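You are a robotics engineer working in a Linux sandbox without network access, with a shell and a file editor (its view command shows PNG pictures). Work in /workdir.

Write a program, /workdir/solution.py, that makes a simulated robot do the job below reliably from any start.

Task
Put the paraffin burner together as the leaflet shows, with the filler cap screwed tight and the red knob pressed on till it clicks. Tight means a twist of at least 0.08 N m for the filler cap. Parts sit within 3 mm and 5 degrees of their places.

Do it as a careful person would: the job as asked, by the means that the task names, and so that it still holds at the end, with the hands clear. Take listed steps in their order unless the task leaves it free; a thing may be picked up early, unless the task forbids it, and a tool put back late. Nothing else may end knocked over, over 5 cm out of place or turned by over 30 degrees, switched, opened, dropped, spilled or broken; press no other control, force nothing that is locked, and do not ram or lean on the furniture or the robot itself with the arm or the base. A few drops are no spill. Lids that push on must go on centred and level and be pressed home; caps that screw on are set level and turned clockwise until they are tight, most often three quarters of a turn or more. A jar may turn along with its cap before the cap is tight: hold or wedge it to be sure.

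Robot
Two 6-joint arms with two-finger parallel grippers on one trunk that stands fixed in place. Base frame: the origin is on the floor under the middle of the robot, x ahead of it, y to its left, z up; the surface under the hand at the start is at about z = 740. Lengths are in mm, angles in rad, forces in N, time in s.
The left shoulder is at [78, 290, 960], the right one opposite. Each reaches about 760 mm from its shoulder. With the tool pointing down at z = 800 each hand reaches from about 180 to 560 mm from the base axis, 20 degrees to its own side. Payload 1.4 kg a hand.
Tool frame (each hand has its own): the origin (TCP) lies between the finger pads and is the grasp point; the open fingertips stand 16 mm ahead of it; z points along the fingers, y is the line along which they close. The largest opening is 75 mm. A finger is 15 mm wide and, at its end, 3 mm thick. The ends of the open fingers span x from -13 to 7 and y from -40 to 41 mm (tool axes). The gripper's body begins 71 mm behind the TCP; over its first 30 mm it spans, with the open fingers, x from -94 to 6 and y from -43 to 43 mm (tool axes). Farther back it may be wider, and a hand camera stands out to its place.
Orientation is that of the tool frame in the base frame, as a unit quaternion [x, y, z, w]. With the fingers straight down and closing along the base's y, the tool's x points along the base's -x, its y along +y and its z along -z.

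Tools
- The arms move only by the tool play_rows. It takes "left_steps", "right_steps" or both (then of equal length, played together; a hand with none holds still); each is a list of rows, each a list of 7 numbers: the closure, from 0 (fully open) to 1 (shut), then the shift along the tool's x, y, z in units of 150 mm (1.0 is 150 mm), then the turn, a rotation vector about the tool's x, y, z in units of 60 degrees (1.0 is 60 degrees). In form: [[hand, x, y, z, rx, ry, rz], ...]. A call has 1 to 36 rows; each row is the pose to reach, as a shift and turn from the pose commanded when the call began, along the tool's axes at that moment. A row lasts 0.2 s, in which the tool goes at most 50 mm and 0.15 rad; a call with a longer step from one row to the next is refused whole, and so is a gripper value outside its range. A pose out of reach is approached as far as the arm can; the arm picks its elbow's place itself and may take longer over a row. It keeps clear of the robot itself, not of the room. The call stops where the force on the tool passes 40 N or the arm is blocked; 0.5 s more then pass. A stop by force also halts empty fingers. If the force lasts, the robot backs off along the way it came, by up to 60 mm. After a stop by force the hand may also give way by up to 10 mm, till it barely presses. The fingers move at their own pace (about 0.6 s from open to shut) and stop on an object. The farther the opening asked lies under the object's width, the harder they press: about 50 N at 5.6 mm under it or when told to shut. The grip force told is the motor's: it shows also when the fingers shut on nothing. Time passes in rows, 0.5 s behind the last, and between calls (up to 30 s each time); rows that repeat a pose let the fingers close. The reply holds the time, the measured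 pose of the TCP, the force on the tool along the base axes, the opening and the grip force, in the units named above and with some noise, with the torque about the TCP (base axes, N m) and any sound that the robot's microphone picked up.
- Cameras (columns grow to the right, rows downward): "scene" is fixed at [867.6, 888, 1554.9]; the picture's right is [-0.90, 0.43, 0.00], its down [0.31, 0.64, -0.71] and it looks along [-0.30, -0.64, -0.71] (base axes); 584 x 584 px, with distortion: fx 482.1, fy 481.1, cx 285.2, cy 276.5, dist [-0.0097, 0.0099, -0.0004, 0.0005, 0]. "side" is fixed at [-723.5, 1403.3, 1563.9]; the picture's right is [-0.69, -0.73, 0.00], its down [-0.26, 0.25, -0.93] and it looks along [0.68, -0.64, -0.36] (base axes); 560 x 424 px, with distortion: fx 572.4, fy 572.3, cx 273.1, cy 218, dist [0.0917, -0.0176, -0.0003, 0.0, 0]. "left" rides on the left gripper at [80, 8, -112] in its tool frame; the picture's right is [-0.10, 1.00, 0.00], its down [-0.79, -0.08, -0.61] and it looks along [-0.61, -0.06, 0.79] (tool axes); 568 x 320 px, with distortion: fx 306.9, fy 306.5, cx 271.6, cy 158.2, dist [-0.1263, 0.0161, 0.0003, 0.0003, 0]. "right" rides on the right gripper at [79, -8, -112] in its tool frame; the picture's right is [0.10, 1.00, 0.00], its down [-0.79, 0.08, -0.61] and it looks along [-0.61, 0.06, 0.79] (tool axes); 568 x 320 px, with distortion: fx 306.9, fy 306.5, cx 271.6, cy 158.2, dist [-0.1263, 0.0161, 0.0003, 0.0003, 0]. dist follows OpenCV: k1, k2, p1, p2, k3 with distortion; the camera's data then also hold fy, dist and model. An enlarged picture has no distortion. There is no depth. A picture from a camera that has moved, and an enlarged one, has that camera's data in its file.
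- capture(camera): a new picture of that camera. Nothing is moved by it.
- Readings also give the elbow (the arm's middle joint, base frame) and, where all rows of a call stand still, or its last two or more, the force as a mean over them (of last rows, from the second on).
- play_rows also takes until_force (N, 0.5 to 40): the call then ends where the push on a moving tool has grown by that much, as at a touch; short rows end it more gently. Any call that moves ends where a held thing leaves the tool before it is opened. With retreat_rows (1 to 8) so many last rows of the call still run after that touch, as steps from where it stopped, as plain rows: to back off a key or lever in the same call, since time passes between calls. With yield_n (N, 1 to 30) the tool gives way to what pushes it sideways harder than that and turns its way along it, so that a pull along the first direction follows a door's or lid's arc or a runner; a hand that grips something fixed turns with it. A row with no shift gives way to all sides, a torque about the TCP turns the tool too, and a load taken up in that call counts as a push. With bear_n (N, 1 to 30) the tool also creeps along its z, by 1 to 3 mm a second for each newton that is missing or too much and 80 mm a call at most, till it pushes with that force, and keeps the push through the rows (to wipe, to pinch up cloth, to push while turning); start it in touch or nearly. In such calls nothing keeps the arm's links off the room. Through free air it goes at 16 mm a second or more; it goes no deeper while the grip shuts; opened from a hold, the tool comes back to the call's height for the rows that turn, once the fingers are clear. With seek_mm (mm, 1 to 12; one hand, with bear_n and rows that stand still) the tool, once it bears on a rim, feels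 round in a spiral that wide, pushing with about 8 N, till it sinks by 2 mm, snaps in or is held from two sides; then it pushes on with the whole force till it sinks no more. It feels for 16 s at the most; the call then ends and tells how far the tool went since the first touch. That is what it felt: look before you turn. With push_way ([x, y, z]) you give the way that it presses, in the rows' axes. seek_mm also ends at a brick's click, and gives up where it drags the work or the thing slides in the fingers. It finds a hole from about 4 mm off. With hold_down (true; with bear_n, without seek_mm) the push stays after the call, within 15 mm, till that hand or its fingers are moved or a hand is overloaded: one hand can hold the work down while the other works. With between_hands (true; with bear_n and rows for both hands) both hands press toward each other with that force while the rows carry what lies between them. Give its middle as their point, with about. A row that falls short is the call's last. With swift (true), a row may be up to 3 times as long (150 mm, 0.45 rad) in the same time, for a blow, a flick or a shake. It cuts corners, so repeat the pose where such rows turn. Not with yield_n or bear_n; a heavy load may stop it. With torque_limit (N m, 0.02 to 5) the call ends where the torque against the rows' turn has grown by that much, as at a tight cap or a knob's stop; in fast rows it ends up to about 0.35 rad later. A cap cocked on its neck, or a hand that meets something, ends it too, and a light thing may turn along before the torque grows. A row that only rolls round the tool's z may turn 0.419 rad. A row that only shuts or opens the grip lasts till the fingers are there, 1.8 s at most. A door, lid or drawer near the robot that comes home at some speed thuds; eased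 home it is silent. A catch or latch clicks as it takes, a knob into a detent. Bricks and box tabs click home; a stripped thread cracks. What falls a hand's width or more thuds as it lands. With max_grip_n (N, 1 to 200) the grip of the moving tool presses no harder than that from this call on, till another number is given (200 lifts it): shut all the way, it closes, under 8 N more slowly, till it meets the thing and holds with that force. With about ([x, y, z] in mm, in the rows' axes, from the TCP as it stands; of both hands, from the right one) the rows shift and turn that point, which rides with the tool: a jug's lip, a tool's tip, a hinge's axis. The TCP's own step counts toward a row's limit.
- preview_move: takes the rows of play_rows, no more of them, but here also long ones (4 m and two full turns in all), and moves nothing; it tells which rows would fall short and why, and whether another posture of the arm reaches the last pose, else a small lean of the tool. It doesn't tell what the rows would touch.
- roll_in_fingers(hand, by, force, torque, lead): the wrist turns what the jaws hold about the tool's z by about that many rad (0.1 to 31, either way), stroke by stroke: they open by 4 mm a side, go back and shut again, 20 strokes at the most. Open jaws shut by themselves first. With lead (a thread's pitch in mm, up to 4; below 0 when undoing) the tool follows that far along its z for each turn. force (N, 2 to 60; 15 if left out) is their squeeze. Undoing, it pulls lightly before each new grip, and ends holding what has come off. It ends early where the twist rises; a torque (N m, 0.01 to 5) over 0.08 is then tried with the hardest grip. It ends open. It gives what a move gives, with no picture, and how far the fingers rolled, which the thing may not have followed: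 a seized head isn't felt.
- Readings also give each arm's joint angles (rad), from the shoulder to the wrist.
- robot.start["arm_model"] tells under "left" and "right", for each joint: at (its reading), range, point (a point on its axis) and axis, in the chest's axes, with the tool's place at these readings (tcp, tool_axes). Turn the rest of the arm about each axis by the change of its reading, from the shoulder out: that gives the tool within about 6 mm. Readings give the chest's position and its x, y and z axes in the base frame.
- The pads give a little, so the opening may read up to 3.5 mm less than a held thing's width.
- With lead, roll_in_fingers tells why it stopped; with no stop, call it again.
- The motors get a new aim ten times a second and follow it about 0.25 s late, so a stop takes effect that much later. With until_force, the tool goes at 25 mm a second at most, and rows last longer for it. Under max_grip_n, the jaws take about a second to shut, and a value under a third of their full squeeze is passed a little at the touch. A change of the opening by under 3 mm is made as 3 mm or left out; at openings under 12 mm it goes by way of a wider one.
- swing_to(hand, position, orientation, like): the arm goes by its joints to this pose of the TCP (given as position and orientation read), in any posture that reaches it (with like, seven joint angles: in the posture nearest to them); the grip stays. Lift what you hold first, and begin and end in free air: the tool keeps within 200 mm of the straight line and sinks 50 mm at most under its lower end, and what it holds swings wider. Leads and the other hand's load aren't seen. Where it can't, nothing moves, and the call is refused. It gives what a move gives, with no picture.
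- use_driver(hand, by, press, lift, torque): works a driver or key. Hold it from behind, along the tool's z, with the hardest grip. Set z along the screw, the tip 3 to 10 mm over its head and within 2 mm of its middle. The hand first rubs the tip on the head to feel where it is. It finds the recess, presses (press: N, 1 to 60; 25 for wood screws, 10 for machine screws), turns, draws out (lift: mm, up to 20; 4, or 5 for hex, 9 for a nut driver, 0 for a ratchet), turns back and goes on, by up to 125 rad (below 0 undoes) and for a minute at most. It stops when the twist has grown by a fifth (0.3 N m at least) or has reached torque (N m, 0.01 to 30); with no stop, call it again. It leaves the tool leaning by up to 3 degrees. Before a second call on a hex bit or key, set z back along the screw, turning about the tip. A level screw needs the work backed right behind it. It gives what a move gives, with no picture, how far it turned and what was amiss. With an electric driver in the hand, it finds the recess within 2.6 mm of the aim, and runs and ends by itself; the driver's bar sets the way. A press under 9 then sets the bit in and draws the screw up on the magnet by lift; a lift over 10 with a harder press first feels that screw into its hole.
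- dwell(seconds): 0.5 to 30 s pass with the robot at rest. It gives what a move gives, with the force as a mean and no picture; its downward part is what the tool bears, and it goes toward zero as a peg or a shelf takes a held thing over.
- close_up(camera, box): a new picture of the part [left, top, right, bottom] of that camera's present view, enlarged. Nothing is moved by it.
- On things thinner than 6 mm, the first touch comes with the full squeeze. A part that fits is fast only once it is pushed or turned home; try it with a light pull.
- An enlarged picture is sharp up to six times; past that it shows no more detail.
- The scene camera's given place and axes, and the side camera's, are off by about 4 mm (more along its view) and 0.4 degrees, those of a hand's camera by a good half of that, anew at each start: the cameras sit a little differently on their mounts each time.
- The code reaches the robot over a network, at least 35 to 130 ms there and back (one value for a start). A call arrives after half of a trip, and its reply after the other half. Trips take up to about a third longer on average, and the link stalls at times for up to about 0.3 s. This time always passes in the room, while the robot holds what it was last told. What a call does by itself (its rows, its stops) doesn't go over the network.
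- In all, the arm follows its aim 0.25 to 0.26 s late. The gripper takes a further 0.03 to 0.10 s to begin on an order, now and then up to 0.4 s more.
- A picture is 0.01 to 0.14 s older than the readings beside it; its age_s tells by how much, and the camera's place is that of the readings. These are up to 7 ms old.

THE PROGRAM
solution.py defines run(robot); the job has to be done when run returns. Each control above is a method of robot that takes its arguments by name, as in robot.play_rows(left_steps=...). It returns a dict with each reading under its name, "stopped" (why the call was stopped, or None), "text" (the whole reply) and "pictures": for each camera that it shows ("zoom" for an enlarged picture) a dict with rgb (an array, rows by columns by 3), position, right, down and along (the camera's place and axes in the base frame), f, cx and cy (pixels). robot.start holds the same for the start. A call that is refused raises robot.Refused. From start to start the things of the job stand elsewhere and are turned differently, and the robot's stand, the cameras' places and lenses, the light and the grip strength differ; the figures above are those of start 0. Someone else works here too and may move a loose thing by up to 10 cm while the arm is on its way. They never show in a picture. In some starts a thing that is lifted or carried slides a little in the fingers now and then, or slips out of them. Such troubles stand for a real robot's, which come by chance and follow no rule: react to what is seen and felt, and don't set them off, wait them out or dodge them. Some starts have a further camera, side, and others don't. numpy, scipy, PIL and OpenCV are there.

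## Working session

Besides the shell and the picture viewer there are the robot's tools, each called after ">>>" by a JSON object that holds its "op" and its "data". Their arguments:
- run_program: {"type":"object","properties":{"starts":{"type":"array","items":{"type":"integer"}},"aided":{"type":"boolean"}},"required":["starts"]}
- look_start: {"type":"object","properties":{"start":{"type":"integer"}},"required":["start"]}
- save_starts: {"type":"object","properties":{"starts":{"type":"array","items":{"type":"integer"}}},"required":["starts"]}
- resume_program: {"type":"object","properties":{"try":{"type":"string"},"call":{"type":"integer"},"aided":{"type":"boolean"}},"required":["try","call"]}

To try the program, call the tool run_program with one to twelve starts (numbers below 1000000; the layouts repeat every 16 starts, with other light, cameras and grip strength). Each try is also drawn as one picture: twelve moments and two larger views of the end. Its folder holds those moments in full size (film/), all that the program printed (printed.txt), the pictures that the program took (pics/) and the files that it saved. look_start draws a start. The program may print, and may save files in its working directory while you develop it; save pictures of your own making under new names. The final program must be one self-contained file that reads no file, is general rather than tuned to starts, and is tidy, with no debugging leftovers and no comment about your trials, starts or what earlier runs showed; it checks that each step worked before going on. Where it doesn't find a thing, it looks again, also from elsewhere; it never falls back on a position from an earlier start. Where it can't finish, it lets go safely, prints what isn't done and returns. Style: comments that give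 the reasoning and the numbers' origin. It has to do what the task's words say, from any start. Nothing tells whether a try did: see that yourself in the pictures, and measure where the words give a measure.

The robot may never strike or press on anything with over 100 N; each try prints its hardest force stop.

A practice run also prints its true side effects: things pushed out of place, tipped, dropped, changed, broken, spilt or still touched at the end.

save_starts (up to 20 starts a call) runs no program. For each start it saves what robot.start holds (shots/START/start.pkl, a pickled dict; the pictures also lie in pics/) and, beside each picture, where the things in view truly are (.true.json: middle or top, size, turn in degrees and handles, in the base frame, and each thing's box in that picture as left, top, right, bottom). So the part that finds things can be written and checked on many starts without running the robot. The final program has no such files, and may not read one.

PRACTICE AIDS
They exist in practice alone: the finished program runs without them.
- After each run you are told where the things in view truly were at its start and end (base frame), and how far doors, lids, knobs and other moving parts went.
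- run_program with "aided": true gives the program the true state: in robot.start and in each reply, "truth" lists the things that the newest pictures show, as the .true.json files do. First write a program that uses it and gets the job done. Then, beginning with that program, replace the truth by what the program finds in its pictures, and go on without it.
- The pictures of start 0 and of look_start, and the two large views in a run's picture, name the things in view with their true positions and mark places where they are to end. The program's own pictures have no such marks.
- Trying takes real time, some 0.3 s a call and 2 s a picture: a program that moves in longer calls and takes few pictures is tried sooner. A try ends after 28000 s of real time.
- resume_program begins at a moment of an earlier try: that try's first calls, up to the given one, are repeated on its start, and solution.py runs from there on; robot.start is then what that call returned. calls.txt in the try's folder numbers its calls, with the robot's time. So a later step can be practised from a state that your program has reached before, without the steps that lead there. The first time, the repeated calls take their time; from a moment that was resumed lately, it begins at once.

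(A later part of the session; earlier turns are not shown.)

```bash
cd /workdir && for r in 026_start152 026_start151; do echo "## $r"; awk '/plan collar/{on=1} on&&/ (at|off) /{print} /after collar/{on=0}' runs/$r/log.txt | sed -E 's/^\[[^]]*\] +//; s/ dq .* w / w /; s/ +/ /g' | cut -c1-100; done
```

```text
## 026_start152
off [-0.56 -4.16 22.83] tilt [0.28 0.91] sd [0.15 0.18 0.05 0.2 0.15 0.01]
off [-1.05 -0.11 4.11] tilt [-0.13 0.32] sd [0.13 0.17 0.05 0.19 0.15 0.01]
at [-0.01 -0.07 48.13] tilt [-0. 0.07] push 0 F [ 0.8 1.3 -1.9] w 58.3
at [ 0.36 0.8 47.05] tilt [-0.12 0.05] push 0 F [-1.7 -1.8 0.5] w 58.3
at [ 0.74 -0.17 47.29] tilt [-0.23 0.07] push 0 F [-0.4 0.6 0. ] w 58.3
at [ 1.35 0.38 46.11] tilt [-0.35 -0.02] push 0 F [-0.5 -0.2 -0.4] w 58.3
at [-1.76 -0.17 41.28] tilt [ 0.97 -0. ] push 0.5 F [0.8 0.4 0. ] w 58.3
at [ 0.37 -0.98 39.79] tilt [ 0.17 -0.04] push 0 F [-1.5 -0.9 0.3] w 58.3
at [ 1.43 0.8 31.55] tilt [-0.17 0.07] push 0 F [ 3.9 3.4 -1.1] w 58.3
at [ 1.46 -0.14 28.94] tilt [-0.46 -0.09] push 0 F [-2.4 -1.1 0.7] w 58.3
at [ 1.42 0.14 28.71] tilt [-0.35 -0.09] push 0 F [-3.7 -2.9 2.4] w 58.3
at [ 1.44 0.25 27.96] tilt [-0.17 -0.24] push 0.5 F [-3.8 -2.6 2.5] w 58.3
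at [ 1.39 0.14 27.88] tilt [-0.57 -0.4 ] push 1 F [-1.7 -1.5 1.9] w 58.3
at [-1.14 0.6 14.75] tilt [ 0.63 -0.09] push 2 F [-0.4 1. 1. ] w 58.3
at [ 0.83 -0.27 4.76] tilt [-0.18 -0.02] push 1 F [-0.7 -1.2 0.1] w 58.3
at [ 1.44 -0.77 4.58] tilt [-0.23 -0.22] push 0.5 F [-1.1 -0.6 2.1] w 58.3
at [ 1.41 -0.22 4.48] tilt [-0.29 -0.15] push 1 F [-1.1 0.8 2.6] w 58.3
at [1.22 0.34 3.98] tilt [-0.29 -0.24] push 2 F [-2.6 -1.6 2.6] w 58.3
at [0.83 0.17 3.02] tilt [-0.4 -0.13] push 4 F [-2.1 -1.3 4.9] w 58.3
at [0.4 1.09 1.33] tilt [-0.46 -0.2 ] push 7 F [-3.1 -1.8 7.6] w 58.3
off [ -0.09 1.93 -44.11] tilt [0.16 0.43] sd [0.17 0.19 0.08 0.22 0.21 0.01]
at [ 1.5 -0.87 4.07] tilt [-0.32 0.13] push 0 F [ 1.5 0.5 -1.2] w 58.3
at [ 1.36 -0.66 2.78] tilt [-0.37 0.27] push 0 F [-3.7 -2.1 -0.8] w 58.3
at [ 1.36 -0.14 3.41] tilt [-0.49 0.04] push 0 F [ 0.6 1.1 -1.1] w 58.3
at [ 1.49 -0.3 2.69] tilt [-0.43 0.13] push 0 F [-1.3 -1.4 -0.3] w 58.3
at [1.5 0.15 2.86] tilt [-0.32 -0.2 ] push 0.5 F [0.4 0.5 0.8] w 58.3
at [ 1.51 -0.6 2.76] tilt [-0.66 -0.12] push 1 F [-0.8 -0.1 0.2] w 58.3
at [1.78 0.09 2.32] tilt [-0.55 -0.26] push 2 F [ 1.1 -0.2 1.5] w 58.3
at [1.02 0.6 1.6 ] tilt [-0.49 -0.17] push 4 F [ 0.1 -1. 2.6] w 58.3
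at [0.5 1.5 0.07] tilt [-0.37 -0.3 ] push 7 F [-2. -1.3 5.8] w 58.3
off [ -0.88 1.36 -44. ] tilt [ 0.47 -0.07] sd [0.18 0.23 0.08 0.22 0.22 0.01]
at [-0.15 -0.39 3.38] tilt [-0.12 -0.1 ] push 0 F [ 0.6 0.8 -1.7] w 58.3
at [-0.06 -1.1 3.42] tilt [-0.23 -0.1 ] push 0 F [2.3 2.1 0.3] w 58.3
at [ 0.13 -0.28 2.07] tilt [-0.12 -0.05] push 0 F [-4.6 -3.2 1.1] w 58.3
at [ 0.27 -0.44 2.64] tilt [-0.35 -0.1 ] push 0 F [-1. -0.5 0.3] w 58.3
at [ 0.49 -0.18 2.49] tilt [-0.18 -0.05] push 0.5 F [0.8 0.4 1.3] w 58.3
at [1.52 0.49 2.08] tilt [-0.52 -0.14] push 1 F [-2.5 -3.4 1. ] w 58.3
at [0.52 0.66 2.1 ] tilt [-0.24 -0.28] push 2 F [-1. -0.7 1.7] w 58.3
at [0.95 0.22 1.16] tilt [-0.4 -0.28] push 4 F [ 0.1 -0.2 3.4] w 58.3
at [-0.14 1.96 -0.38] tilt [-0. -0.24] push 7 F [0.7 1. 5.3] w 58.3
off [ -0.49 0.18 -44.1 ] tilt [0.31 0.15] sd [0.17 0.2 0.08 0.22 0.22 0.01]
## 026_start151
off [ 0.86 2.56 21.51] tilt [0.44 0.18] sd [0.14 0.17 0.06 0.19 0.17 0.01]
off [-1.54 -1.18 4.69] tilt [ 0.17 -0.21] sd [0.13 0.15 0.06 0.19 0.17 0.01]
off [1.03 0.77 4.22] tilt [-0.16 -0.16] sd [0.13 0.15 0.06 0.19 0.17 0.01]
at [ 0.45 0.04 48.53] tilt [-0. 0.03] push 0 F [ 0.9 -1. -0.9] w 58.8
at [ 0.39 -0.72 47.46] tilt [-0.12 0.04] push 0 F [ 2. -0.8 -1.1] w 58.8
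at [ 0.25 -0.23 46.99] tilt [-0.18 0.03] push 0 F [-0.2 0.5 -1.2] w 58.8
at [ 0.75 -1.01 45.36] tilt [-0.46 -0.05] push 0 F [-0.3 0.3 0.4] w 58.8
at [ 0.96 0.67 44.18] tilt [-0.46 0.03] push 0 F [ 1.7 -0.3 -0.5] w 58.8
at [ 0.83 0.09 42.91] tilt [-0.58 0.03] push 0 F [ 1. -0.3 -0.8] w 58.8
at [ 0.89 0.89 41.32] tilt [-0.58 0.03] push 0 F [0.4 0.5 0.6] w 58.8
at [ 1.34 -0.01 39.49] tilt [-0.52 0.03] push 0 F [-1.5 0.8 -0.2] w 58.8
at [ 0.74 0.47 31.54] tilt [-0.29 0.03] push 0 F [ 0.4 -0.5 -0.3] w 58.8
at [ 0.59 0.01 23.05] tilt [-0.29 0.03] push 0 F [-0.1 -0.3 0.6] w 58.8
at [ 1.45 0.06 15.87] tilt [-0.35 0.03] push 0 F [ 0.2 0.6 -0.3] w 58.8
at [ 1.78 -0.58 15.49] tilt [-0.46 0.03] push 0 F [-3.4 1.8 3.8] w 58.8
at [ 1.73 0.47 15.28] tilt [-0.69 0.03] push 0.5 F [-3.4 1.8 0.9] w 58.8
at [ 1.64 0.37 14.76] tilt [-0.63 -0.05] push 1 F [-2.7 0.4 3.3] w 58.8
at [ 1.61 0.65 14.83] tilt [-0.86 -0.05] push 2 F [-2.4 1.1 3.9] w 58.8
at [ 0.09 -0.36 11.79] tilt [-0.35 -0.13] push 4 F [-2.5 2.2 6. ] w 58.8
at [ 0.34 1.5 11.71] tilt [-0.69 -0.05] push 4 F [-1.9 0. 6.3] w 58.8
at [-0.19 0.22 9.72] tilt [-0.4 -0.13] push 7 F [-4.6 1.4 8.6] w 58.6
at [ 0.29 -0.11 8.38] tilt [-0.29 -0.13] push 7 F [-3.9 2.1 7.5] w 58.6
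at [ 0.17 -0.03 7.43] tilt [-0.46 0.11] push 7 F [-2.2 1.1 7.1] w 58.6
at [-1.08 1.56 3.91] tilt [ 0.05 -0.05] push 12 F [-2.5 0.5 14.6] w 58.6
at [-1.33 -0.16 2.1 ] tilt [0.05 0.07] push 12 F [-3.5 1.7 9.9] w 58.6
off [ -0.2 0.47 -35.42] tilt [ 3.21 -3.07] sd [0.13 0.17 0.07 0.2 0.2 0.01]
at [-0.47 0.2 8.58] tilt [4.44 0. ] push 0 F [-3.5 1.7 9.9] w 58.6
at [ 4.93 1.71 11.25] tilt [-1.33 0.16] push 0 F [-5.7 1.9 3.7] w 58.6
at [ 4.79 0.4 11.4 ] tilt [-1.21 0.09] push 0 F [-3.4 0.8 3.2] w 58.6
at [ 4.69 0.62 11.51] tilt [-1.55 -0.09] push 0.5 F [-0.5 -0.3 2.3] w 58.6
at [ 4.45 -0.01 11.28] tilt [-1.49 -0.02] push 1 F [-0.8 0.4 1.4] w 58.6
at [ 4.42 -0.03 11.13] tilt [-1.32 0.02] push 2 F [-1. 0.1 4.1] w 58.6
at [ 3.99 -0.03 10.6 ] tilt [-1.21 -0.02] push 4 F [-1.9 1. 3.9] w 58.6
at [ 2.98 -0.01 8.61] tilt [-0.87 0.07] push 7 F [0. 0. 6.2] w 58.6
at [0.97 0.83 3.89] tilt [-0.35 -0.02] push 12 F [-2.1 -0.1 12.5] w 58.6
at [-2.32 0.17 -2.42] tilt [0.45 0.11] push 12 F [-0.7 1.1 10.8] w 58.6
off [ -0.79 0.71 -44.07] tilt [ 0.24 -0.22] sd [0.16 0.27 0.08 0.23 0.23 0.01]
```

```bash
cd /workdir && ls && wc -l src/*.py solution.py && cmp solution.py final_v2.py && echo same
```

```text
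at.py
dev.py
exp
f3
fin.sh
final_v1.py
final_v2.py
ins.py
layouts.pkl
lg.sh
mk.sh
pics
pics.py
rep.py
runs
sheet.py
shots
show.py
solution.py
src
src_bak1
src_bak2
src_bak3
src_bak4
src_bak5
src_bak6
src_bak7
src_bak8
src_v1
src_v2
src_v3
start0
tr.sh
tw.py
v
   166 src/a_kin.py
   403 src/b_vis.py
    70 src/c_parts.py
    72 src/d_cal.py
   248 src/e_arm.py
   270 src/f_room.py
   326 src/g_eyes.py
   330 src/h_hands.py
   305 src/i_job.py
  2154 solution.py
  4344 total
same
```

```bash
cd /workdir && cat src/i_job.py
```

```text
# ---------------------------------------------------------------- the job

class Job(Hands):
    """Putting the parts onto the tank: one hand brings a part, the other one watches from the side."""

    def check_tank(self, arm, swing=0.0):
        """Measure the tank anew: it is light, and someone may have moved it."""
        burner = [self.tank] + [part for part in self.parts if part.placed]
        for each, aside in ((arm, 0), (arm, 0.6), (arm, -0.6), (self.room.other(arm), 0)):
            if self.face(each, apply(self.tank.T, [0, 0, 60]), swing + aside, 0.5, 330, burner) and self.sight_tank(each):
                return
        raise Trouble("the tank doesn't show")

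    def anchored(self, arm, points, pivot, turn=0.0, least=60):
        """A view of these points, its camera placed by the tank in it; what the arm reads wrong then drops out."""
        view = self.look(arm, points, 12, [self.tank])
        # On fewer than 450 edge points the fit can be some mm off, so a wider picture helps out.
        scant = len(view.edges(self.tank.shape, self.tank.T, 2.0)[0]) < 450
        views = [view] + ([self.look(arm, self.tank.outline(self.tank.T), 12, [self.tank])] if scant else [])
        fit = locate(views, self.tank.shape, self.tank.T, 12, spread(2.5, 0.3, 0.5 + 57 * turn, pivot), spins(0.03, turn), 1.0)
        DBG['anchor'] = DBG.get('anchor', [])[-3:] + [fit.support, fit.count * (-1 if scant else 1), apply(fit.T, pivot) - apply(self.tank.T, pivot)]
        if fit.support < 0.25 or fit.count < least * len(views):
            note("no tank", views, [(self.tank.shape, fit.T)], *DBG['anchor'][-3:])
            return None
        view.error = self.tank.T @ inv(fit.T)
        view.T, view.hiders[self.tank] = view.error @ view.T, self.tank.T
        return view

    def mouth(self, part):
        """The point just over where a part has to go in."""
        return apply(self.tank.T, [*part.seat[:2], part.mouth + 4])

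    def sight(self, arm, part, reach):
        """See a held part against the tank from two sides; gives what takes its pose as read to the true one."""
        self.check_load(arm)
        other, pivot, radius = self.room.other(arm), np.r_[part.seat[:2], part.mouth], part.corners[-1, 0] + 6
        below = apply(self.tank.T, [pivot + [*around(radius, a), z] for a in (0, 90, 180, 270) for z in (0, -25)])
        points = np.vstack([part.outline(arm.T @ arm.hold), below])
        views = own, _ = [self.anchored(each, points, pivot) for each in (arm, other)]
        if not own:
            # A hand that leans far looks over the tank; the other one then has to see both sides.
            self.sight_load(arm, part)
            swing = wrap(facing(other.T) - other.bearing(self.mouth(part)))
            if self.face(other, self.mouth(part), -0.8 * np.sign(swing), 0.5, 230):
                views.append(self.anchored(other, points, pivot))
        views = [view for view in views if view]
        if not views:
            raise Trouble("the tank isn't where it was")
        for view in views:
            view.hiders.pop(part)
        tool = own.error @ arm.T if own else arm.T
        fit = self.find_load(views, part, tool, arm.hold, [reach, 2 if own else reach, reach])
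        rel = inv(self.tank.T) @ fit.T # DBG
        note('sight ' + part.name, views, [(self.tank.shape, self.tank.T), (part.shape, fit.T)], *DBG['anchor'], '| part', fit.support, fit.count, 'dhold', twist_between(arm.hold, inv(tool) @ fit.T) * [1, 1, 1, 57, 57, 57])
        say('    off', rel[:3, 3] - pivot, 'tilt', np.degrees(rel[:2, 2]), 'sd', np.sqrt(np.diag(fit.cov)) * [1, 1, 1, 57, 57, 57] if fit.count else None)
        if fit.support < 0.25 * part.crisp:
            raise Trouble("the %s doesn't show in the fingers" % part.name)
        arm.hold = inv(tool) @ fit.T if own else arm.hold
        return fit.T @ inv(arm.T @ arm.hold)

    def align(self, arm, part, S):
        """Bring a held part upright and right over the mouth of its seat; gives the error of the readings there."""
        H, planned = raised(S, part.mouth - part.seat[2] + 6), arm.hold
        error = self.sight(arm, part, 10)
        if np.linalg.norm(twist_between(planned, arm.hold)[3:]) > 0.12:
            raise Trouble("the %s has turned in the fingers" % part.name)
        arm.approach(inv(error) @ raised(H, 8) @ inv(arm.hold))
        for _ in range(3):
            arm.settle(inv(error) @ H @ inv(arm.hold), 0.7)
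            expected, error = error @ arm.T @ arm.hold, self.sight(arm, part, 5)
            miss = twist_between(expected, error @ arm.T @ arm.hold)
            # The tightest fits, wick and collar, are still led in from 1 mm off.
            if np.hypot(*miss[:2]) < 1.0 and np.linalg.norm(miss[3:6 - part.round]) < 0.02:
                break
        arm.settle(inv(error) @ raised(H, -2) @ inv(arm.hold), 0.5)
        return error

    def insert(self, arm, part, S, error):
        """Lower an aligned part into its seat and press it home; False if it won't go."""
        if part.shape is KNOB:
            # Its spring begins right in the mouth. Pushed hard, the arm reads too low, so only the click tells.
            self.lower(arm, S, error, lambda z: 1)
            T = arm.T
            for push in self.PUSHES[5:]:
                if not arm.clicked:
                    arm.go(T, lag=arm.yielding(push), stride=6)
                    self.check_load(arm)
                    say('    press', push, (inv(S) @ error @ arm.T @ arm.hold)[:3, 3], arm.force)
            return arm.clicked
        thread = 5.0 if part.shape is CAP else 0      # the cap stops where its thread begins
        home, depth = raised(S, thread), part.mouth - part.seat[2] - thread
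        for aside, nearly in ((1.0, 2.5), (1.5, 1.5), (np.inf, 1.0)):
            # A part that still stands on the rim is never forced; one that is nearly home needs no more than a nudge.
            if self.lower(arm, home, error, lambda z: 7 if z > depth - 4 else 24 if z > nearly else 1) > 3:
                return False
            # It may have slid in the fingers instead of going in, and the play of stacked parts adds up to nearly 3 mm.
            error = self.sight(arm, part, 6)
            x, y, z = (inv(home) @ error @ arm.T @ arm.hold)[:3, 3]
            if z < 2.0 and np.hypot(x, y) < aside:
                return True
            if z < 2.0:
                arm.settle(inv(error) @ raised(home, 3) @ inv(arm.hold), 0.7)
        return False

    def mount(self, arm, part):
        """Put the part in a hand onto the burner."""
        other = self.room.other(arm)
        self.check_tank(other)
        cost, S = self.mounting(arm, part, arm.hold)
        if cost == np.inf or not self.travel(arm, raised(S, self.over(part)) @ inv(arm.hold)):
            raise part.snag("mount", arm, arm.hold, "there is no way to bring the %s to its place" % part.name)
        self.check_load(arm)
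        # The other camera tells most when it looks square to this one's heading.
        swing = wrap(facing(arm.T) - other.chain.side * np.pi / 2 - other.bearing(self.mouth(part)))
        self.face(other, self.mouth(part), np.clip(swing, -0.6, 0.6), 0.5, 230)
        hover, arm.clicked = arm.T, False
        try:
            if not self.insert(arm, part, S, self.align(arm, part, S)):
                raise Trouble("the %s won't go into its place" % part.name)
        except Trouble as trouble:
            arm.go(raised(arm.T, hover[2, 3] - arm.T[2, 3]), stride=6.0)
            raise part.snag("mount", arm, arm.hold, trouble)
        self.let_go(arm)
        part.T, part.placed = self.seat(part), True

    def stroke(self, part):
        """The arm and the poses for the longest clockwise stroke on the cap; best with the hand upright and the elbow bent."""
        swings, body, choices = np.radians(np.arange(120, -121, -10)), hand_balls(part.opening), []
        for arm in self.arms:
            for pitch in PITCHES:
                poses = [pinch(apply(part.T, part.grip), arm.bearing(part.T[:3, 3]) + swing, pitch, False) for swing in swings]
                clear = [self.room.risk(arm, [G, backed(G, 25), backed(G, 55)], body) < 14 for G in poses]
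                for elbow in (BENT, 0):
                    free = [ok and arm.joints(G)[2] > elbow for ok, G in zip(clear, poses)]
                    merit = 8 * elbow - 10 * abs(pitch) - part.wariness("take", arm, inv(poses[0]))
                    spans = np.split(np.arange(len(free)), np.flatnonzero(np.diff(free)) + 1)
                    choices += [(merit + len(s), arm, poses[s[0]:s[-1] + 1]) for s in spans if free[s[0]] and len(s) > 3]
        if not choices:
            raise Trouble("there is no room to turn the filler cap")
        return max(choices, key=lambda choice: choice[0])[1:]

    def screw(self, part):
        """Turn the cap clockwise, 10 degrees at a time, till it is tight; tells how many steps that took.

        The joints' friction is as large as the 0.08 N m that are asked, so the twist reading has to pass 0.2. Or the
        other hand sees the tank turn along: that takes a twist of 0.2 or more, as the tank has to drag the arm with it.
        """
        self.check_tank(max(self.arms, key=lambda arm: np.linalg.norm(arm.T[:3, 3] - self.seat(part)[:3, 3])))
        part.T, part.missing = raised(self.seat(part), 3), False      # halfway down the thread
        arm, poses = self.stroke(part)
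        other, hold = self.room.other(arm), inv(pinch(part.grip, 0, pitch_of(poses[0]), False))
        say("screw", arm.name, np.degrees(pitch_of(poses[0])), len(poses))
        if not self.travel(arm, backed(poses[0], 55), part.opening):
            raise part.snag("take", arm, hold, "there is no way to the filler cap")
        for distance in (400, 520, 640):
            self.face(other, apply(self.tank.T, [0, 0, 60]), 0, 0.5, distance, [self.tank])
            if self.room.gaps(arm, [arm.joints(G) for G in poses], arm.body())[-1].min() > 15:
                break
        else:
            self.park(other)
        part.T = raised(poses[0] @ hold, 2)
        self.close_in(arm, part, hold)
        centre = apply(part.T, part.grip)
        centre[2] = apply(self.seat(part), part.grip)[2] + 2
        poses = [pinch(centre, facing(G), pitch_of(G), False) for G in poses]
        points, pivot = self.tank.outline(self.tank.T), [0, 0, 60]
        start, twists = self.anchored(other, points, pivot, least=350), [0.0] * 3

        def tight(G):
            arm.go(G, lag=arm.yielding(4))
            twists.append(arm.reply[arm.name + "_moment"][2])
            say('  turn', len(twists), arm.T[:3, 3] - G[:3, 3], 'M', arm.reply[arm.name + '_moment'], 'F', arm.force, 'dq', arm.lag * 1000, 'w', arm.width)
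            if not part.fills(arm.width):
                raise Trouble("the fingers came off the filler cap")
            if start and np.mean(twists[-2:]) > 0.1:      # running free, it reads about 0.05
                now = self.anchored(other, points, pivot, 0.2, 350)
                say('     tank turned', now and np.degrees(heading_of((now.error @ inv(start.error))[:, 0])), DBG['anchor'][-3:])
                if now and heading_of((now.error @ inv(start.error))[:, 0]) > 0.035:
                    return True
            # The thread has just over two turns, so after 100 steps the pads have long been slipping on a tight cap.
            return min(twists[-2:]) > 0.2 or np.mean(twists[-4:]) > 0.2 or len(twists) > 100

        try:
            while not any(tight(G) for G in poses[1:]):
                arm.go(arm.T)
                arm.fingers(part.ajar)
                arm.go(*[raised(G, 3) for G in poses[::-1]], lag=arm.trim)
                arm.settle(raised(poses[0], 1.5), 1.5)
                arm.fingers(0)
        finally:
            arm.go(arm.T)
            arm.fingers(part.opening)
            self.back_off(arm, 55)
            self.check_tank(other)
            part.T = self.seat(part)
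        return len(twists) - 3

    def inspect(self, part):
        """Where a part lies that was let go of on its seat, as both hands see it; None if it doesn't show."""
        S = part.T = self.seat(part)
        points = np.vstack([part.outline(raised(S, height)) for height in (-15, 10)])
        views = [view for view in (self.anchored(arm, points, part.seat) for arm in self.arms) if view]
        for view in views:
            view.hiders.pop(part)
        leans, spin = [pose(R=rot(w)) for w in lattice([0.14, 0.14, 0], 0.07)], 0.01 if part.round else 1
        fit = locate(views, part.shape, S, [3, 3, 8], spread([2, 2, 8], 2, spin))
        if fit.support < 0.35 * part.crisp:
            askew = locate(views, part.shape, raised(S, 10), [8, 8, 22], spread([5, 5, 15], 8, spin), leans, 1.3, 6)
            fit = askew if askew.support > 1.2 * fit.support else fit
        rel = inv(S) @ fit.T # DBG
        if views: note('after ' + part.name, views, [(self.tank.shape, self.tank.T), (part.shape, fit.T)], fit.support, fit.count, rel[:3, 3], np.degrees(rel[:2, 2]), *DBG['anchor'])
        say('TRUTH', truth_rel(self.robot, part))
        return fit.T if fit.support > 0.3 * part.crisp else None

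    def finish(self, part):
        """Check that a part is down on its seat, which leaves it under 3 mm of play; a doubt gets a second look.

        A quarter turn of the cap is 0.6 mm. If it stands higher than that, it is tried once more.
        """
        highest = 0.6 if part.shape is CAP and self.screw(part) > 8 else 2.2
        near, far = sorted(self.arms, key=lambda arm: np.linalg.norm(arm.T[:3, 3] - apply(self.seat(part), part.grip)))
        for looks in ([(near, 0)], [(far, 0.3 * far.chain.side), (near, -0.5 * near.chain.side)]):
            for look in looks:
                self.check_tank(*look)
            T = self.inspect(part)
            miss = np.zeros(6) if T is None else twist_between(self.seat(part), T)
            home = miss[2] < highest and np.hypot(*miss[:2]) < 3.5 and np.hypot(*miss[3:5]) < np.radians(4)
            if home and T is not None:
                break
        if not home:
            part.T, part.placed = T, part.shape is CAP
            raise Trouble("the %s isn't home" % part.name)
        # Only the parts in the middle have more play than the pictures have error.
        self.tank.shape += part.shape.at(*part.seat + miss[:3] * [1, 1, 0] * (not part.seat[:2].any()))
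        part.T, part.done = None, True

    def step(self, part):
        """One move toward having a part in its place."""
        if part.placed:
            return self.finish(part)
        for arm in self.arms:
            self.check_load(arm)
            if arm.load:
                direct = self.mounting(arm, part, arm.hold)[0]
                if direct < self.ways(part)[1].min() + self.DETOUR + 3 or not self.set_down(arm, self.relays(part), direct):
                    self.mount(arm, part)
                return
        if part.T is None or any(thing.last is not None for thing in self.room.things):
            for arm in self.arms:
                self.back_off(arm, self.calibration.table + 200 - arm.T[2, 3])
            self.search()
        like = [each for each in self.parts if each.shape is part.shape and each.T is not None]
        if not like:
            raise DeadEnd("the %s is nowhere to be seen" % part.name)
        source, arm, hold = self.plan([part] if part in like and part.slot is None else like)
        for name in ("T", "slot", "missing", "last", "leans", "fallen"):       # any leg will do for any socket
            vars(source)[name], vars(part)[name] = vars(part)[name], vars(source)[name]
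        self.take(arm, part, hold)

    def assemble(self):
        """The parts in order; if one can't be put in place, those after it are left where they are."""
        self.calibrate()
        self.search()
        for part in self.parts:
            if part is self.legs[0]:
                # The far legs first, so that no hand has to reach over one.
                base = min((arm.chain.base for arm in self.arms), key=lambda base: np.linalg.norm(base - self.tank.T[:3, 3]))
                seats = sorted((leg.seat for leg in self.legs), key=lambda seat: -np.linalg.norm(apply(self.tank.T, seat) - base))
                for leg, seat in zip(self.legs, seats):
                    leg.seat = seat
            troubles = 0
            for _ in range(30):
                try:
                    self.step(part)
                except Trouble as trouble:
                    troubles += trouble.weight
                    print("At the %s: %s." % (part.name, trouble))
                    say("TROUBLE", part.name, trouble)
                if part.done or troubles > 10:
                    break
            if not part.done:
                return

    def withdraw(self):
        """Stand down whatever is still held and take the hands away."""
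        for arm in self.arms:
            try:
                if arm.load:
                    self.set_down(arm, [(0, S) for S in self.spots(arm.load)])
                self.park(arm)
            except (Trouble, self.robot.Refused) as trouble:
                print("On leaving: %s." % trouble)


def run(robot):
    job = Job(robot)
    try:
        job.assemble()
    except (Trouble, robot.Refused) as trouble:
        print("Given up: %s." % trouble)
    job.withdraw()
    left = [part.name for part in job.parts if not part.done]
    print("Not in place: %s." % ", ".join(left) if left else "The burner is put together.")
```

```bash
cd /workdir && cat src/h_hands.py
```

```text
# ---------------------------------------------------------------- taking and setting down

class Hands(Lookout):
    """Choosing grips, picking parts up and setting them down."""
    DETOUR = 7.0      # the cost of handling a part twice
    SQUEEZE = 40.0    # N; with less, a push of 10 N beside the pads turns a part in them
    # N; the task gives up to about 25 for a push fit, and the joints' friction takes some.
    PUSHES = (0, 0, 0.5, 1, 2, 4, 7, 12, 18, 24, 30, 36)

    def placing(self, arm, part, hold, T, lift, opening, skip, any_turn=False):
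        """The least risky way to have a part, held so, rest at T and be raised by lift: its cost and the part's pose."""
        if any_turn or part.round and abs(T[2, 2]) > 0.9:
            middle = apply(T, part.middle)
            turns = [about(middle, yawed(arm.bearing(middle) + swing - facing(T @ inv(hold)))) @ T for swing in SWINGS]
        else:
            turns = [T @ pose(R=yawed(np.radians(a))) for a in ((0, 180) if part.round else FINS)]
        best, body = (np.inf, None), hand_balls(opening)
        for P in turns:
            G = P @ inv(hold)
            # Swung aside or leaning far, the hand sees less of the work and the wrist gives more.
            cost = 0.8 * wrap(facing(G) - arm.bearing(G[:3, 3])) ** 2 + (pitch_of(G) - 0.15) ** 2
            if cost < best[0] and -1.2 < pitch_of(G) < 1.45:       # beyond these, the hand's body or camera is in the table
                cost += self.room.risk(arm, [G, raised(G, lift)] + [backed(G, d) for d in (12, 25, 40, 55)], body, skip)
                best = min(best, (cost, P), key=lambda choice: choice[0])
        return best

    def seat(self, part):
        return self.tank.T @ pose(part.seat)

    def over(self, part):
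        """How far above its seat a part passes 20 mm over what is round the seat."""
        solids = self.tank.shape.solids
        near = np.linalg.norm(solids[:, :2] - part.seat[:2], axis=1) - solids[:, 6] < part.corners[-1, 0] + 5
        return (solids[near, 2] + solids[near, 5]).max() + 20 - part.seat[2]

    def lift(self, part, T):
        """How far a part at T has to rise to be free of the table, the holder or the burner; the arm trails by up to 15 mm."""
        x, y, z = apply(inv(self.seat(part)), T[:3, 3])
        return max(self.over(part) - z, 25) if np.hypot(x, y) < 15 else 25 if part.slot is None else 60

    def taking(self, arm, part, hold, T):
        part.T, now = T, part.T
        cost, P = self.placing(arm, part, hold, level(T), self.lift(part, T), part.opening, [])
        part.T = now
        return cost + (part.wariness("take", arm, hold) if T is now else 0), P

    def mounting(self, arm, part, hold):
        """A leaning hand counts against it once more: pressing down drives such a hand outward."""
        if part.fallen:       # it is stood up first, and then taken with a firmer grip
            return np.inf, None
        cost, P = self.placing(arm, part, hold, self.seat(part), self.over(part), part.ajar, [part])
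        return cost + 3 * pitch_of(inv(hold)) ** 2 + part.wariness("mount", arm, hold), P

    def ways(self, part):
        """All pairs of an arm and a hold, and what it costs to mount a part with each."""
        ways = [(arm, hold) for arm in self.arms for hold in part.holds()]
        return ways, np.array([self.mounting(arm, part, hold)[0] for arm, hold in ways])

    def spots(self, part):
        """Free places on the table, among the things that stand on it and in easy reach of both arms."""
        points = lattice([500, 500, 0], 30) + [*AHEAD, self.calibration.table]
        radius = part.size if part.fallen else part.corners[-1, 0]
        room = self.room.space(points + 20 * UP, part) - radius
        reach = np.array([np.linalg.norm(points[:, :2] - arm.chain.base[:2], axis=1) for arm in self.arms])
        scores = 1000 - np.abs(reach - 400).max(0) + 2 * np.minimum(room, 100)
        scores *= (room > 30) & (self.room.inland(points) > 10 + min(radius, 35))
        return [pose(points[k]) for k in peaks(scores, points, 60, 12)]

    def relays(self, part):
        """Poses to leave a part in, each after the cost of taking it anew there and mounting it; cheapest first.

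        Close over the table a hand can turn a part by about 90 degrees. So one that has fallen may first have to be laid
        where it can be taken at about 50 degrees to its axis. A squat one can be let go of askew, and rocks the rest.
        """
        spots, fallen, part.fallen = self.spots(part), part.fallen, False
        ways, mounts = self.ways(part)
        good = [(*way, mount) for way, mount in zip(ways, mounts) if mount <= mounts.min() + 3]
        relays = [(self.DETOUR + min(self.taking(arm, part, hold, S)[0] + mount for arm, hold, mount in good), S) for S in spots]
        part.fallen, squat = fallen, fallen and part.height < 50
        if squat:
            relays += [(cost + 16 * askew ** 2, S @ part.rest(askew)) for cost, S in relays for askew in (0.25, -0.25, 0.5, -0.5)]
        for S in (raised(S, 6) @ V for S in spots for V in spins(np.pi / 6, 3.0) if fallen):
            # Laying it down is the last resort. 6 mm up, the fingertips clear the table even round a leg.
            poses = [S @ part.rest(np.pi / 2 + askew) for askew in (0, 0.17)[:1 + squat]]
            again = min(self.taking(arm, part, part.slanted(pitch), poses[0])[0] for arm in self.arms for pitch in (-0.87, 0.98))
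            relays += [(8 * self.DETOUR + again + 2 * k, P) for k, P in enumerate(poses)]
        return sorted(relays, key=lambda relay: relay[0])

    def plan(self, parts):
        """The handiest of some like parts, and the arm and hold to take it with: to its seat or to a better spot."""
        ways, mounts = self.ways(parts[0])
        takes = np.array([[self.taking(arm, part, hold, part.T)[0] for arm, hold in ways] for part in parts])
        n, k = np.unravel_index(np.argmin(takes + mounts), takes.shape)
        cost, part, way = takes[n, k] + mounts[k], parts[n], ways[k]
        direct = cost # DBG
        if cost > min(takes.min() + mounts.min() + self.DETOUR, 30):
            nearest = parts[np.argmin(takes.min(1))]
            firsts = list(zip(takes[parts.index(nearest)], ways))
            firsts += [(self.taking(arm, nearest, hold, nearest.T)[0] + self.DETOUR, (arm, hold))
                       for arm in self.arms for hold in nearest.makeshifts()]
            firsts = sorted(firsts, key=lambda each: each[0])[:None if nearest.fallen else 6]
            for onward, S in self.relays(nearest):
                for first, (arm, hold) in firsts:
                    total = first + onward + (self.standing(arm, nearest, hold, S)[0] if first + onward < cost else 0)
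                    if total < cost:
                        cost, part, way = total, nearest, (arm, hold)
        say("plan", part.name, cost, way[0].name, np.degrees(pitch_of(inv(way[1]))), 'direct' if cost == direct else 'relay', "takes", takes.min(), "mounts", mounts.min(), 'direct', direct)
        if cost == np.inf:
            pushed = part.slot is None and self.nudge(part)
            self.forget(part)       # even if not pushed, a new look may put it a few mm elsewhere
            raise (Trouble if pushed else DeadEnd)("no hand could take the %s where it was" % part.name)
        return part, *way

    def shoves(self, part):
        """Shifts along the table that give a part more room or bring it into easier reach, each after its gain."""
        outline, middle = part.outline(part.T), apply(part.T, part.middle)

        def room(shift):
            return self.room.space(outline + shift, part).min()

        def merit(shift):
            # The hand needs no more than 90 mm of room, and reaches best at about 380 mm from its base.
            stretch = min(abs(np.hypot(*(middle + shift - arm.chain.base)[:2]) - 380) for arm in self.arms)
            return min(room(shift), 90) - 0.5 * stretch
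        shifts = [np.r_[around(length, angle), 0] for length in (50, 100, 150) for angle in range(0, 360, 20)]
        gains = [(merit(shift) - merit(0), shift) for shift in shifts if self.room.inland(middle + shift) > 30]
        return [(gain, shift) for gain, shift in gains
                if gain > 0 and min(map(room, np.linspace(0.1 * shift, shift, 10))) > min(room(0) - 1, 4)]

    def nudge(self, part):
        """Push a part that no hand can take toward open ground, with the shut fingertips; False if that can't be done."""
        middle, body, choices = apply(part.T, part.middle), hand_balls(0), []
        swings, pitches = (0, 0.6, -0.6), (0, 0.35, 0.7, 1.0)
        for (gain, shift), arm, swing, pitch in itertools.product(self.shoves(part), self.arms, swings, pitches):
            R = tool_axes(arm.bearing(middle) + swing, pitch)
            G = pose([*middle[:2], self.calibration.table + 6], R) @ pose([-5, 0, -16])      # the tips' lowest corner 6 mm up
            while (part.shape.distance(apply(inv(part.T) @ G, body[:, :3])) - body[:, 3]).min() < 8:
                G = pose(-4 * unit(shift)) @ G
            way = [pose(share * (shift + 10 * unit(shift))) @ G for share in np.linspace(0, 1, 5)]
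            cost = self.room.risk(arm, [G, backed(G, 25), backed(G, 55)], body) + 3 * pitch - gain / 5
            if cost < np.inf:
                choices.append((cost + self.room.risk(arm, way + [backed(way[-1], 55)], body, [part]), arm, way))
        for cost, arm, way in sorted(choices, key=lambda choice: choice[0])[:3]:
            if cost < np.inf and self.travel(arm, backed(way[0], 55), 0):
                say("nudge", arm.name, cost, np.degrees(pitch_of(way[0])), (way[-1] - way[0])[:2, 3])
                arm.approach(backed(way[0], 20))
                arm.go(*way, lag=arm.trim, stride=4)
                self.back_off(arm, 55)
                part.T = way[-1] @ inv(way[0]) @ part.T
                return True
        return False

    def standing(self, arm, part, hold, S):
        return self.placing(arm, part, hold, S, 25, part.opening, [part], any_turn=not lean_of(S))

    def back_off(self, arm, distance):
        """Draw a hand straight back, as far as its reach allows."""
        for T in (backed(arm.T, d) for d in np.arange(distance, 0, -10)):
            if arm.margin(T) > 0.01:
                return arm.go(T)

    def forget(self, thing):
        """Have a thing sought anew; a leg in the holder may have been moved alone or with it."""
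        if thing is self.holder or thing in self.legs and thing.slot is not None:
            self.holder.lose(self.holder.T[:3, 3])
        if thing is not self.holder:
            thing.lose(thing.T[:3, 3])
            thing.slot = None
        for leg in self.legs:
            if self.holder.missing and leg.slot is not None:
                leg.T = None

    def moved_away(self, thing):
        self.forget(thing)
        return Trouble("the %s isn't where it was" % thing.name)

    def review(self, arm, part):
        """Make sure that what stood near a part still stands there, as far as it shows."""
        wide = self.look(arm)
        for thing in [self.holder] + self.parts:
            if thing.T is not None and thing is not part and not (thing in self.legs and thing.slot is not None):
                others, wide.hiders = wide.hiders, {each: T for each, T in wide.hiders.items() if each is not thing}
                shown = len(wide.edges(thing.shape, thing.T, 4.0)[0]) / (len(wide.edges(thing.shape, thing.T, 4.0, True)[0]) + 1)
                clear = wide.unhidden(thing.outline(thing.T)).mean()
                wide.hiders = others
                if np.linalg.norm(thing.T[:3, 3] - part.T[:3, 3]) < 150 + thing.size and shown * clear > 0.75:
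                    T = self.measure(arm, thing, thing.T, 20)
                    if T is None:
                        raise self.moved_away(thing)
                    self.found(thing, T)

    def close_in(self, arm, part, hold):
        """Bring the open fingers round a part by sight, from 55 mm off, and shut them."""
        part.snag("take", arm, hold)      # it is struck off again if all goes well
        for near in (False, True, True, True):
            seen = self.measure(arm, part, part.T, 5 if near else 10, hidden=part.T)
            if seen is not None:
                part.T = seen
            elif not near:
                raise self.moved_away(part)
            G = pose(apply(part.T, part.grip), level(part.T)[:3, :3]) @ pose(-part.grip) @ inv(hold)
            say("grasp miss", twist_between(G, arm.T) * [1, 1, 1, 57, 57, 57])
            if not near:
                arm.approach(raised(G, 8))
            elif (np.abs(twist_between(G, arm.T)[:3]) < [2.5, 1.5, 2.5]).all():
                break
            arm.settle(G, 1.0)
        if part.fallen and part.shape is LEG:       # so thin that the fingertips have to skim the table
            arm.go(raised(G, -5), lag=arm.trim, stride=3)
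        arm.fingers(0, max_grip_n=self.SQUEEZE)
        say("width", arm.width, arm.reply[arm.name + "_grasp_force"], twist_between(G, arm.T) * [1, 1, 1, 57, 57, 57])
        if not part.fills(arm.width):
            arm.fingers(part.opening)
            self.back_off(arm, 55)
            raise self.moved_away(part)
        part.snags.pop()

    def take(self, arm, part, hold):
        """Pick a part up."""
        seen = None
        self.park(self.room.other(arm))
        for swing in (0, 0.7, -0.7):
            if seen is None and self.face(arm, apply(part.T, part.grip), swing, 0.2, 220 + part.size, [part]):
                seen = self.measure(arm, part, part.T, 20, 0.3 if part.fallen else 0.06)
        if seen is None:
            raise self.moved_away(part)
        part.T = seen
        self.review(arm, part)
        cost, P = self.taking(arm, part, hold, part.T)
        if cost == np.inf or not self.travel(arm, backed(P @ inv(hold), 55), part.opening):
            raise part.snag("take", arm, hold, "there is no way to the " + part.name)
        part.T = P
        self.close_in(arm, part, hold)
        # The pads centre the part and stand it square to themselves.
        hold, lift = inv(arm.T) @ part.T, self.lift(part, part.T)
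        point = apply(hold, part.grip) * [1, 0, 1]
        R = rot(np.cross(hold[:3, 1], [0, np.sign(hold[1, 1]), 0])) @ hold[:3, :3]
        arm.load, arm.hold, part.T, part.slot = part, pose(point - R @ part.grip, R), None, None
        arm.go(raised(arm.T, lift), lag=arm.lag, stride=6.0)
        self.check_load(arm)

    def check_load(self, arm):
        """Give a part up for lost when the fingers have shut on nothing."""
        part = arm.load
        if part and not part.fills(arm.width):
            arm.load = None
            part.lose(arm.T[:3, 3])
            raise Trouble("the %s slipped out of the fingers" % part.name)

    def lower(self, arm, S, error, most):
        """Lower a held part along the upright through S till it is there or stuck; tells how far above S it stays.

        error takes the readings to the truth; most gives the hardest push (N) at each height. The arm gives 4 to 12 mm
        for each newton, and not just downward. So each short step aims at the upright itself, and a push is laid on top
        of it, only where the part sticks, as what the joints give under a force straight down.
        """
        def height():
            self.check_load(arm)
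            rel = inv(S) @ error @ arm.T @ arm.hold # DBG
            say('    at', rel[:3, 3], 'tilt', np.degrees(rel[:2, 2]), 'push', self.PUSHES[stuck], 'F', arm.force, 'dq', arm.lag * 1000, 'w', arm.width)
            return (error @ arm.T @ arm.hold - S)[2, 3]

        stuck = 0
        z = lowest = height()
        while z > 0.5 and stuck < len(self.PUSHES) and self.PUSHES[stuck] <= most(z):
            # Led round in a spiral, the joints and the rim stop sticking, and the part finds its way in from 4 mm off.
            # On a rim the step has to be short for that, or it would drive the foot outward.
            step = 0.5 if stuck > 1 and most(z) < 10 else min(10.0 if most(z) > 10 else 4.5, z + 2) + 3 * (stuck == 1)
            T = inv(error) @ raised(S, z - step) @ inv(arm.hold)
            radii = np.interp(range(32), [0, 20, 32], [1.5, min(stuck + 2, 8), 0]) if stuck > 1 else []
            arm.go(*[pose([*around(r, 45 * k), 0]) @ T for k, r in enumerate(radii)], T,
                   lag=arm.trim + arm.yielding(self.PUSHES[stuck]), stride=8 if stuck else 3)
            z = height()
            stuck = stuck + 1 if lowest - z < 1 else max(stuck - (lowest - z > 0.7 * step), 0)
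            lowest = min(lowest, z)
        return z

    def let_go(self, arm):
        """Ease off, open and draw back; tells where the part was left."""
        part, P = arm.load, arm.T @ arm.hold
        arm.go(arm.T)
        arm.fingers(part.ajar)
        arm.load = None
        self.back_off(arm, 55)
        return P

    def set_down(self, arm, spots, dearest=np.inf):
        """Stand what a hand holds on the best of some spots, given with the costs that follow; False if none will do."""
        part, other = arm.load, self.room.other(arm)
        choices = [(onward + cost, P) for onward, S in spots if onward < dearest
                   for cost, P in [self.standing(arm, part, arm.hold, S)] if onward + cost < dearest]
        for cost, S in sorted(choices, key=lambda choice: choice[0]):
            say("set down at", S[:2, 3], cost, dearest, np.degrees([np.arctan2(-S[2, 0], S[2, 2]), pitch_of(S @ inv(arm.hold)), wrap(facing(S @ inv(arm.hold)) - arm.bearing(S[:3, 3]))]).round())
            if self.travel(arm, raised(S, 30) @ inv(arm.hold)):
                self.check_load(arm)
                self.face(other, apply(arm.T @ arm.hold, part.middle), 0, 0.6, 300)
                self.sight_load(arm, part)
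                arm.approach(raised(S, 16) @ inv(arm.hold))
                arm.settle(raised(S, 8) @ inv(arm.hold), 1.0)
                # The table's height is known to about 3 mm.
                self.lower(arm, raised(S, -4), np.eye(4), lambda z: 2 * (z > 7))
                self.found(part, level(self.let_go(arm)))
                return True
        return False

    def find_load(self, views, part, tool, hold, reach):
        """A held part's pose in views, given the tool's and the last known hold; it may have slid or turned since."""
        cov = spread([3, 1.5, 3], [0.7, 3], 0.01 if part.round else 1.0, part.grip)
        fit = locate(views, part.shape, tool @ hold, reach, cov)
        if fit.support < 0.4 * part.crisp:
            turns = [about(part.grip, rot(a * hold[1, :3])) for a in np.arange(-0.7, 0.71, 0.035)]
            cov = spread([10, 1.5, 10], [0.7, 20], 0.01 if part.round else 1.0, part.grip)
            turned = locate(views, part.shape, tool @ hold, np.maximum(reach, [16, 0, 16]), cov, turns, 1.3, 6)
            fit = turned if turned.support > max(1.25 * fit.support, 0.32 * part.crisp) else fit
        return fit

    def sight_load(self, arm, part):
        """Measure how a part lies in the fingers: by the hand's own camera, and for its lean by the other's too."""
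        P = arm.T @ arm.hold
        views = [self.look(each, part.outline(P), 16, [part]) for each in (arm, self.room.other(arm))]
        own = self.find_load(views[:1], part, arm.T, arm.hold, [8, 2, 8])
        far = locate(views[1:], part.shape, own.T, 16, spread(10, 2, 0.01 if part.round else 1.0, part.grip), grain=1.4)
        if far.support > 0.3 * part.crisp:
            views[1].T = pose(apply(own.T, part.grip) - apply(far.T, part.grip)) @ views[1].T
            own = refine(views, part.shape, own.T, own.T, spread([3, 1.5, 3], [0.7, 3], 0.01 if part.round else 1.0, part.grip))
        note("load " + part.name, views, [(part.shape, own.T)], own.support, own.count, far.support, twist_between(P, own.T) * [1, 1, 1, 57, 57, 57])
        if own.support > 0.3 * part.crisp:
            arm.hold = inv(arm.T) @ own.T
```

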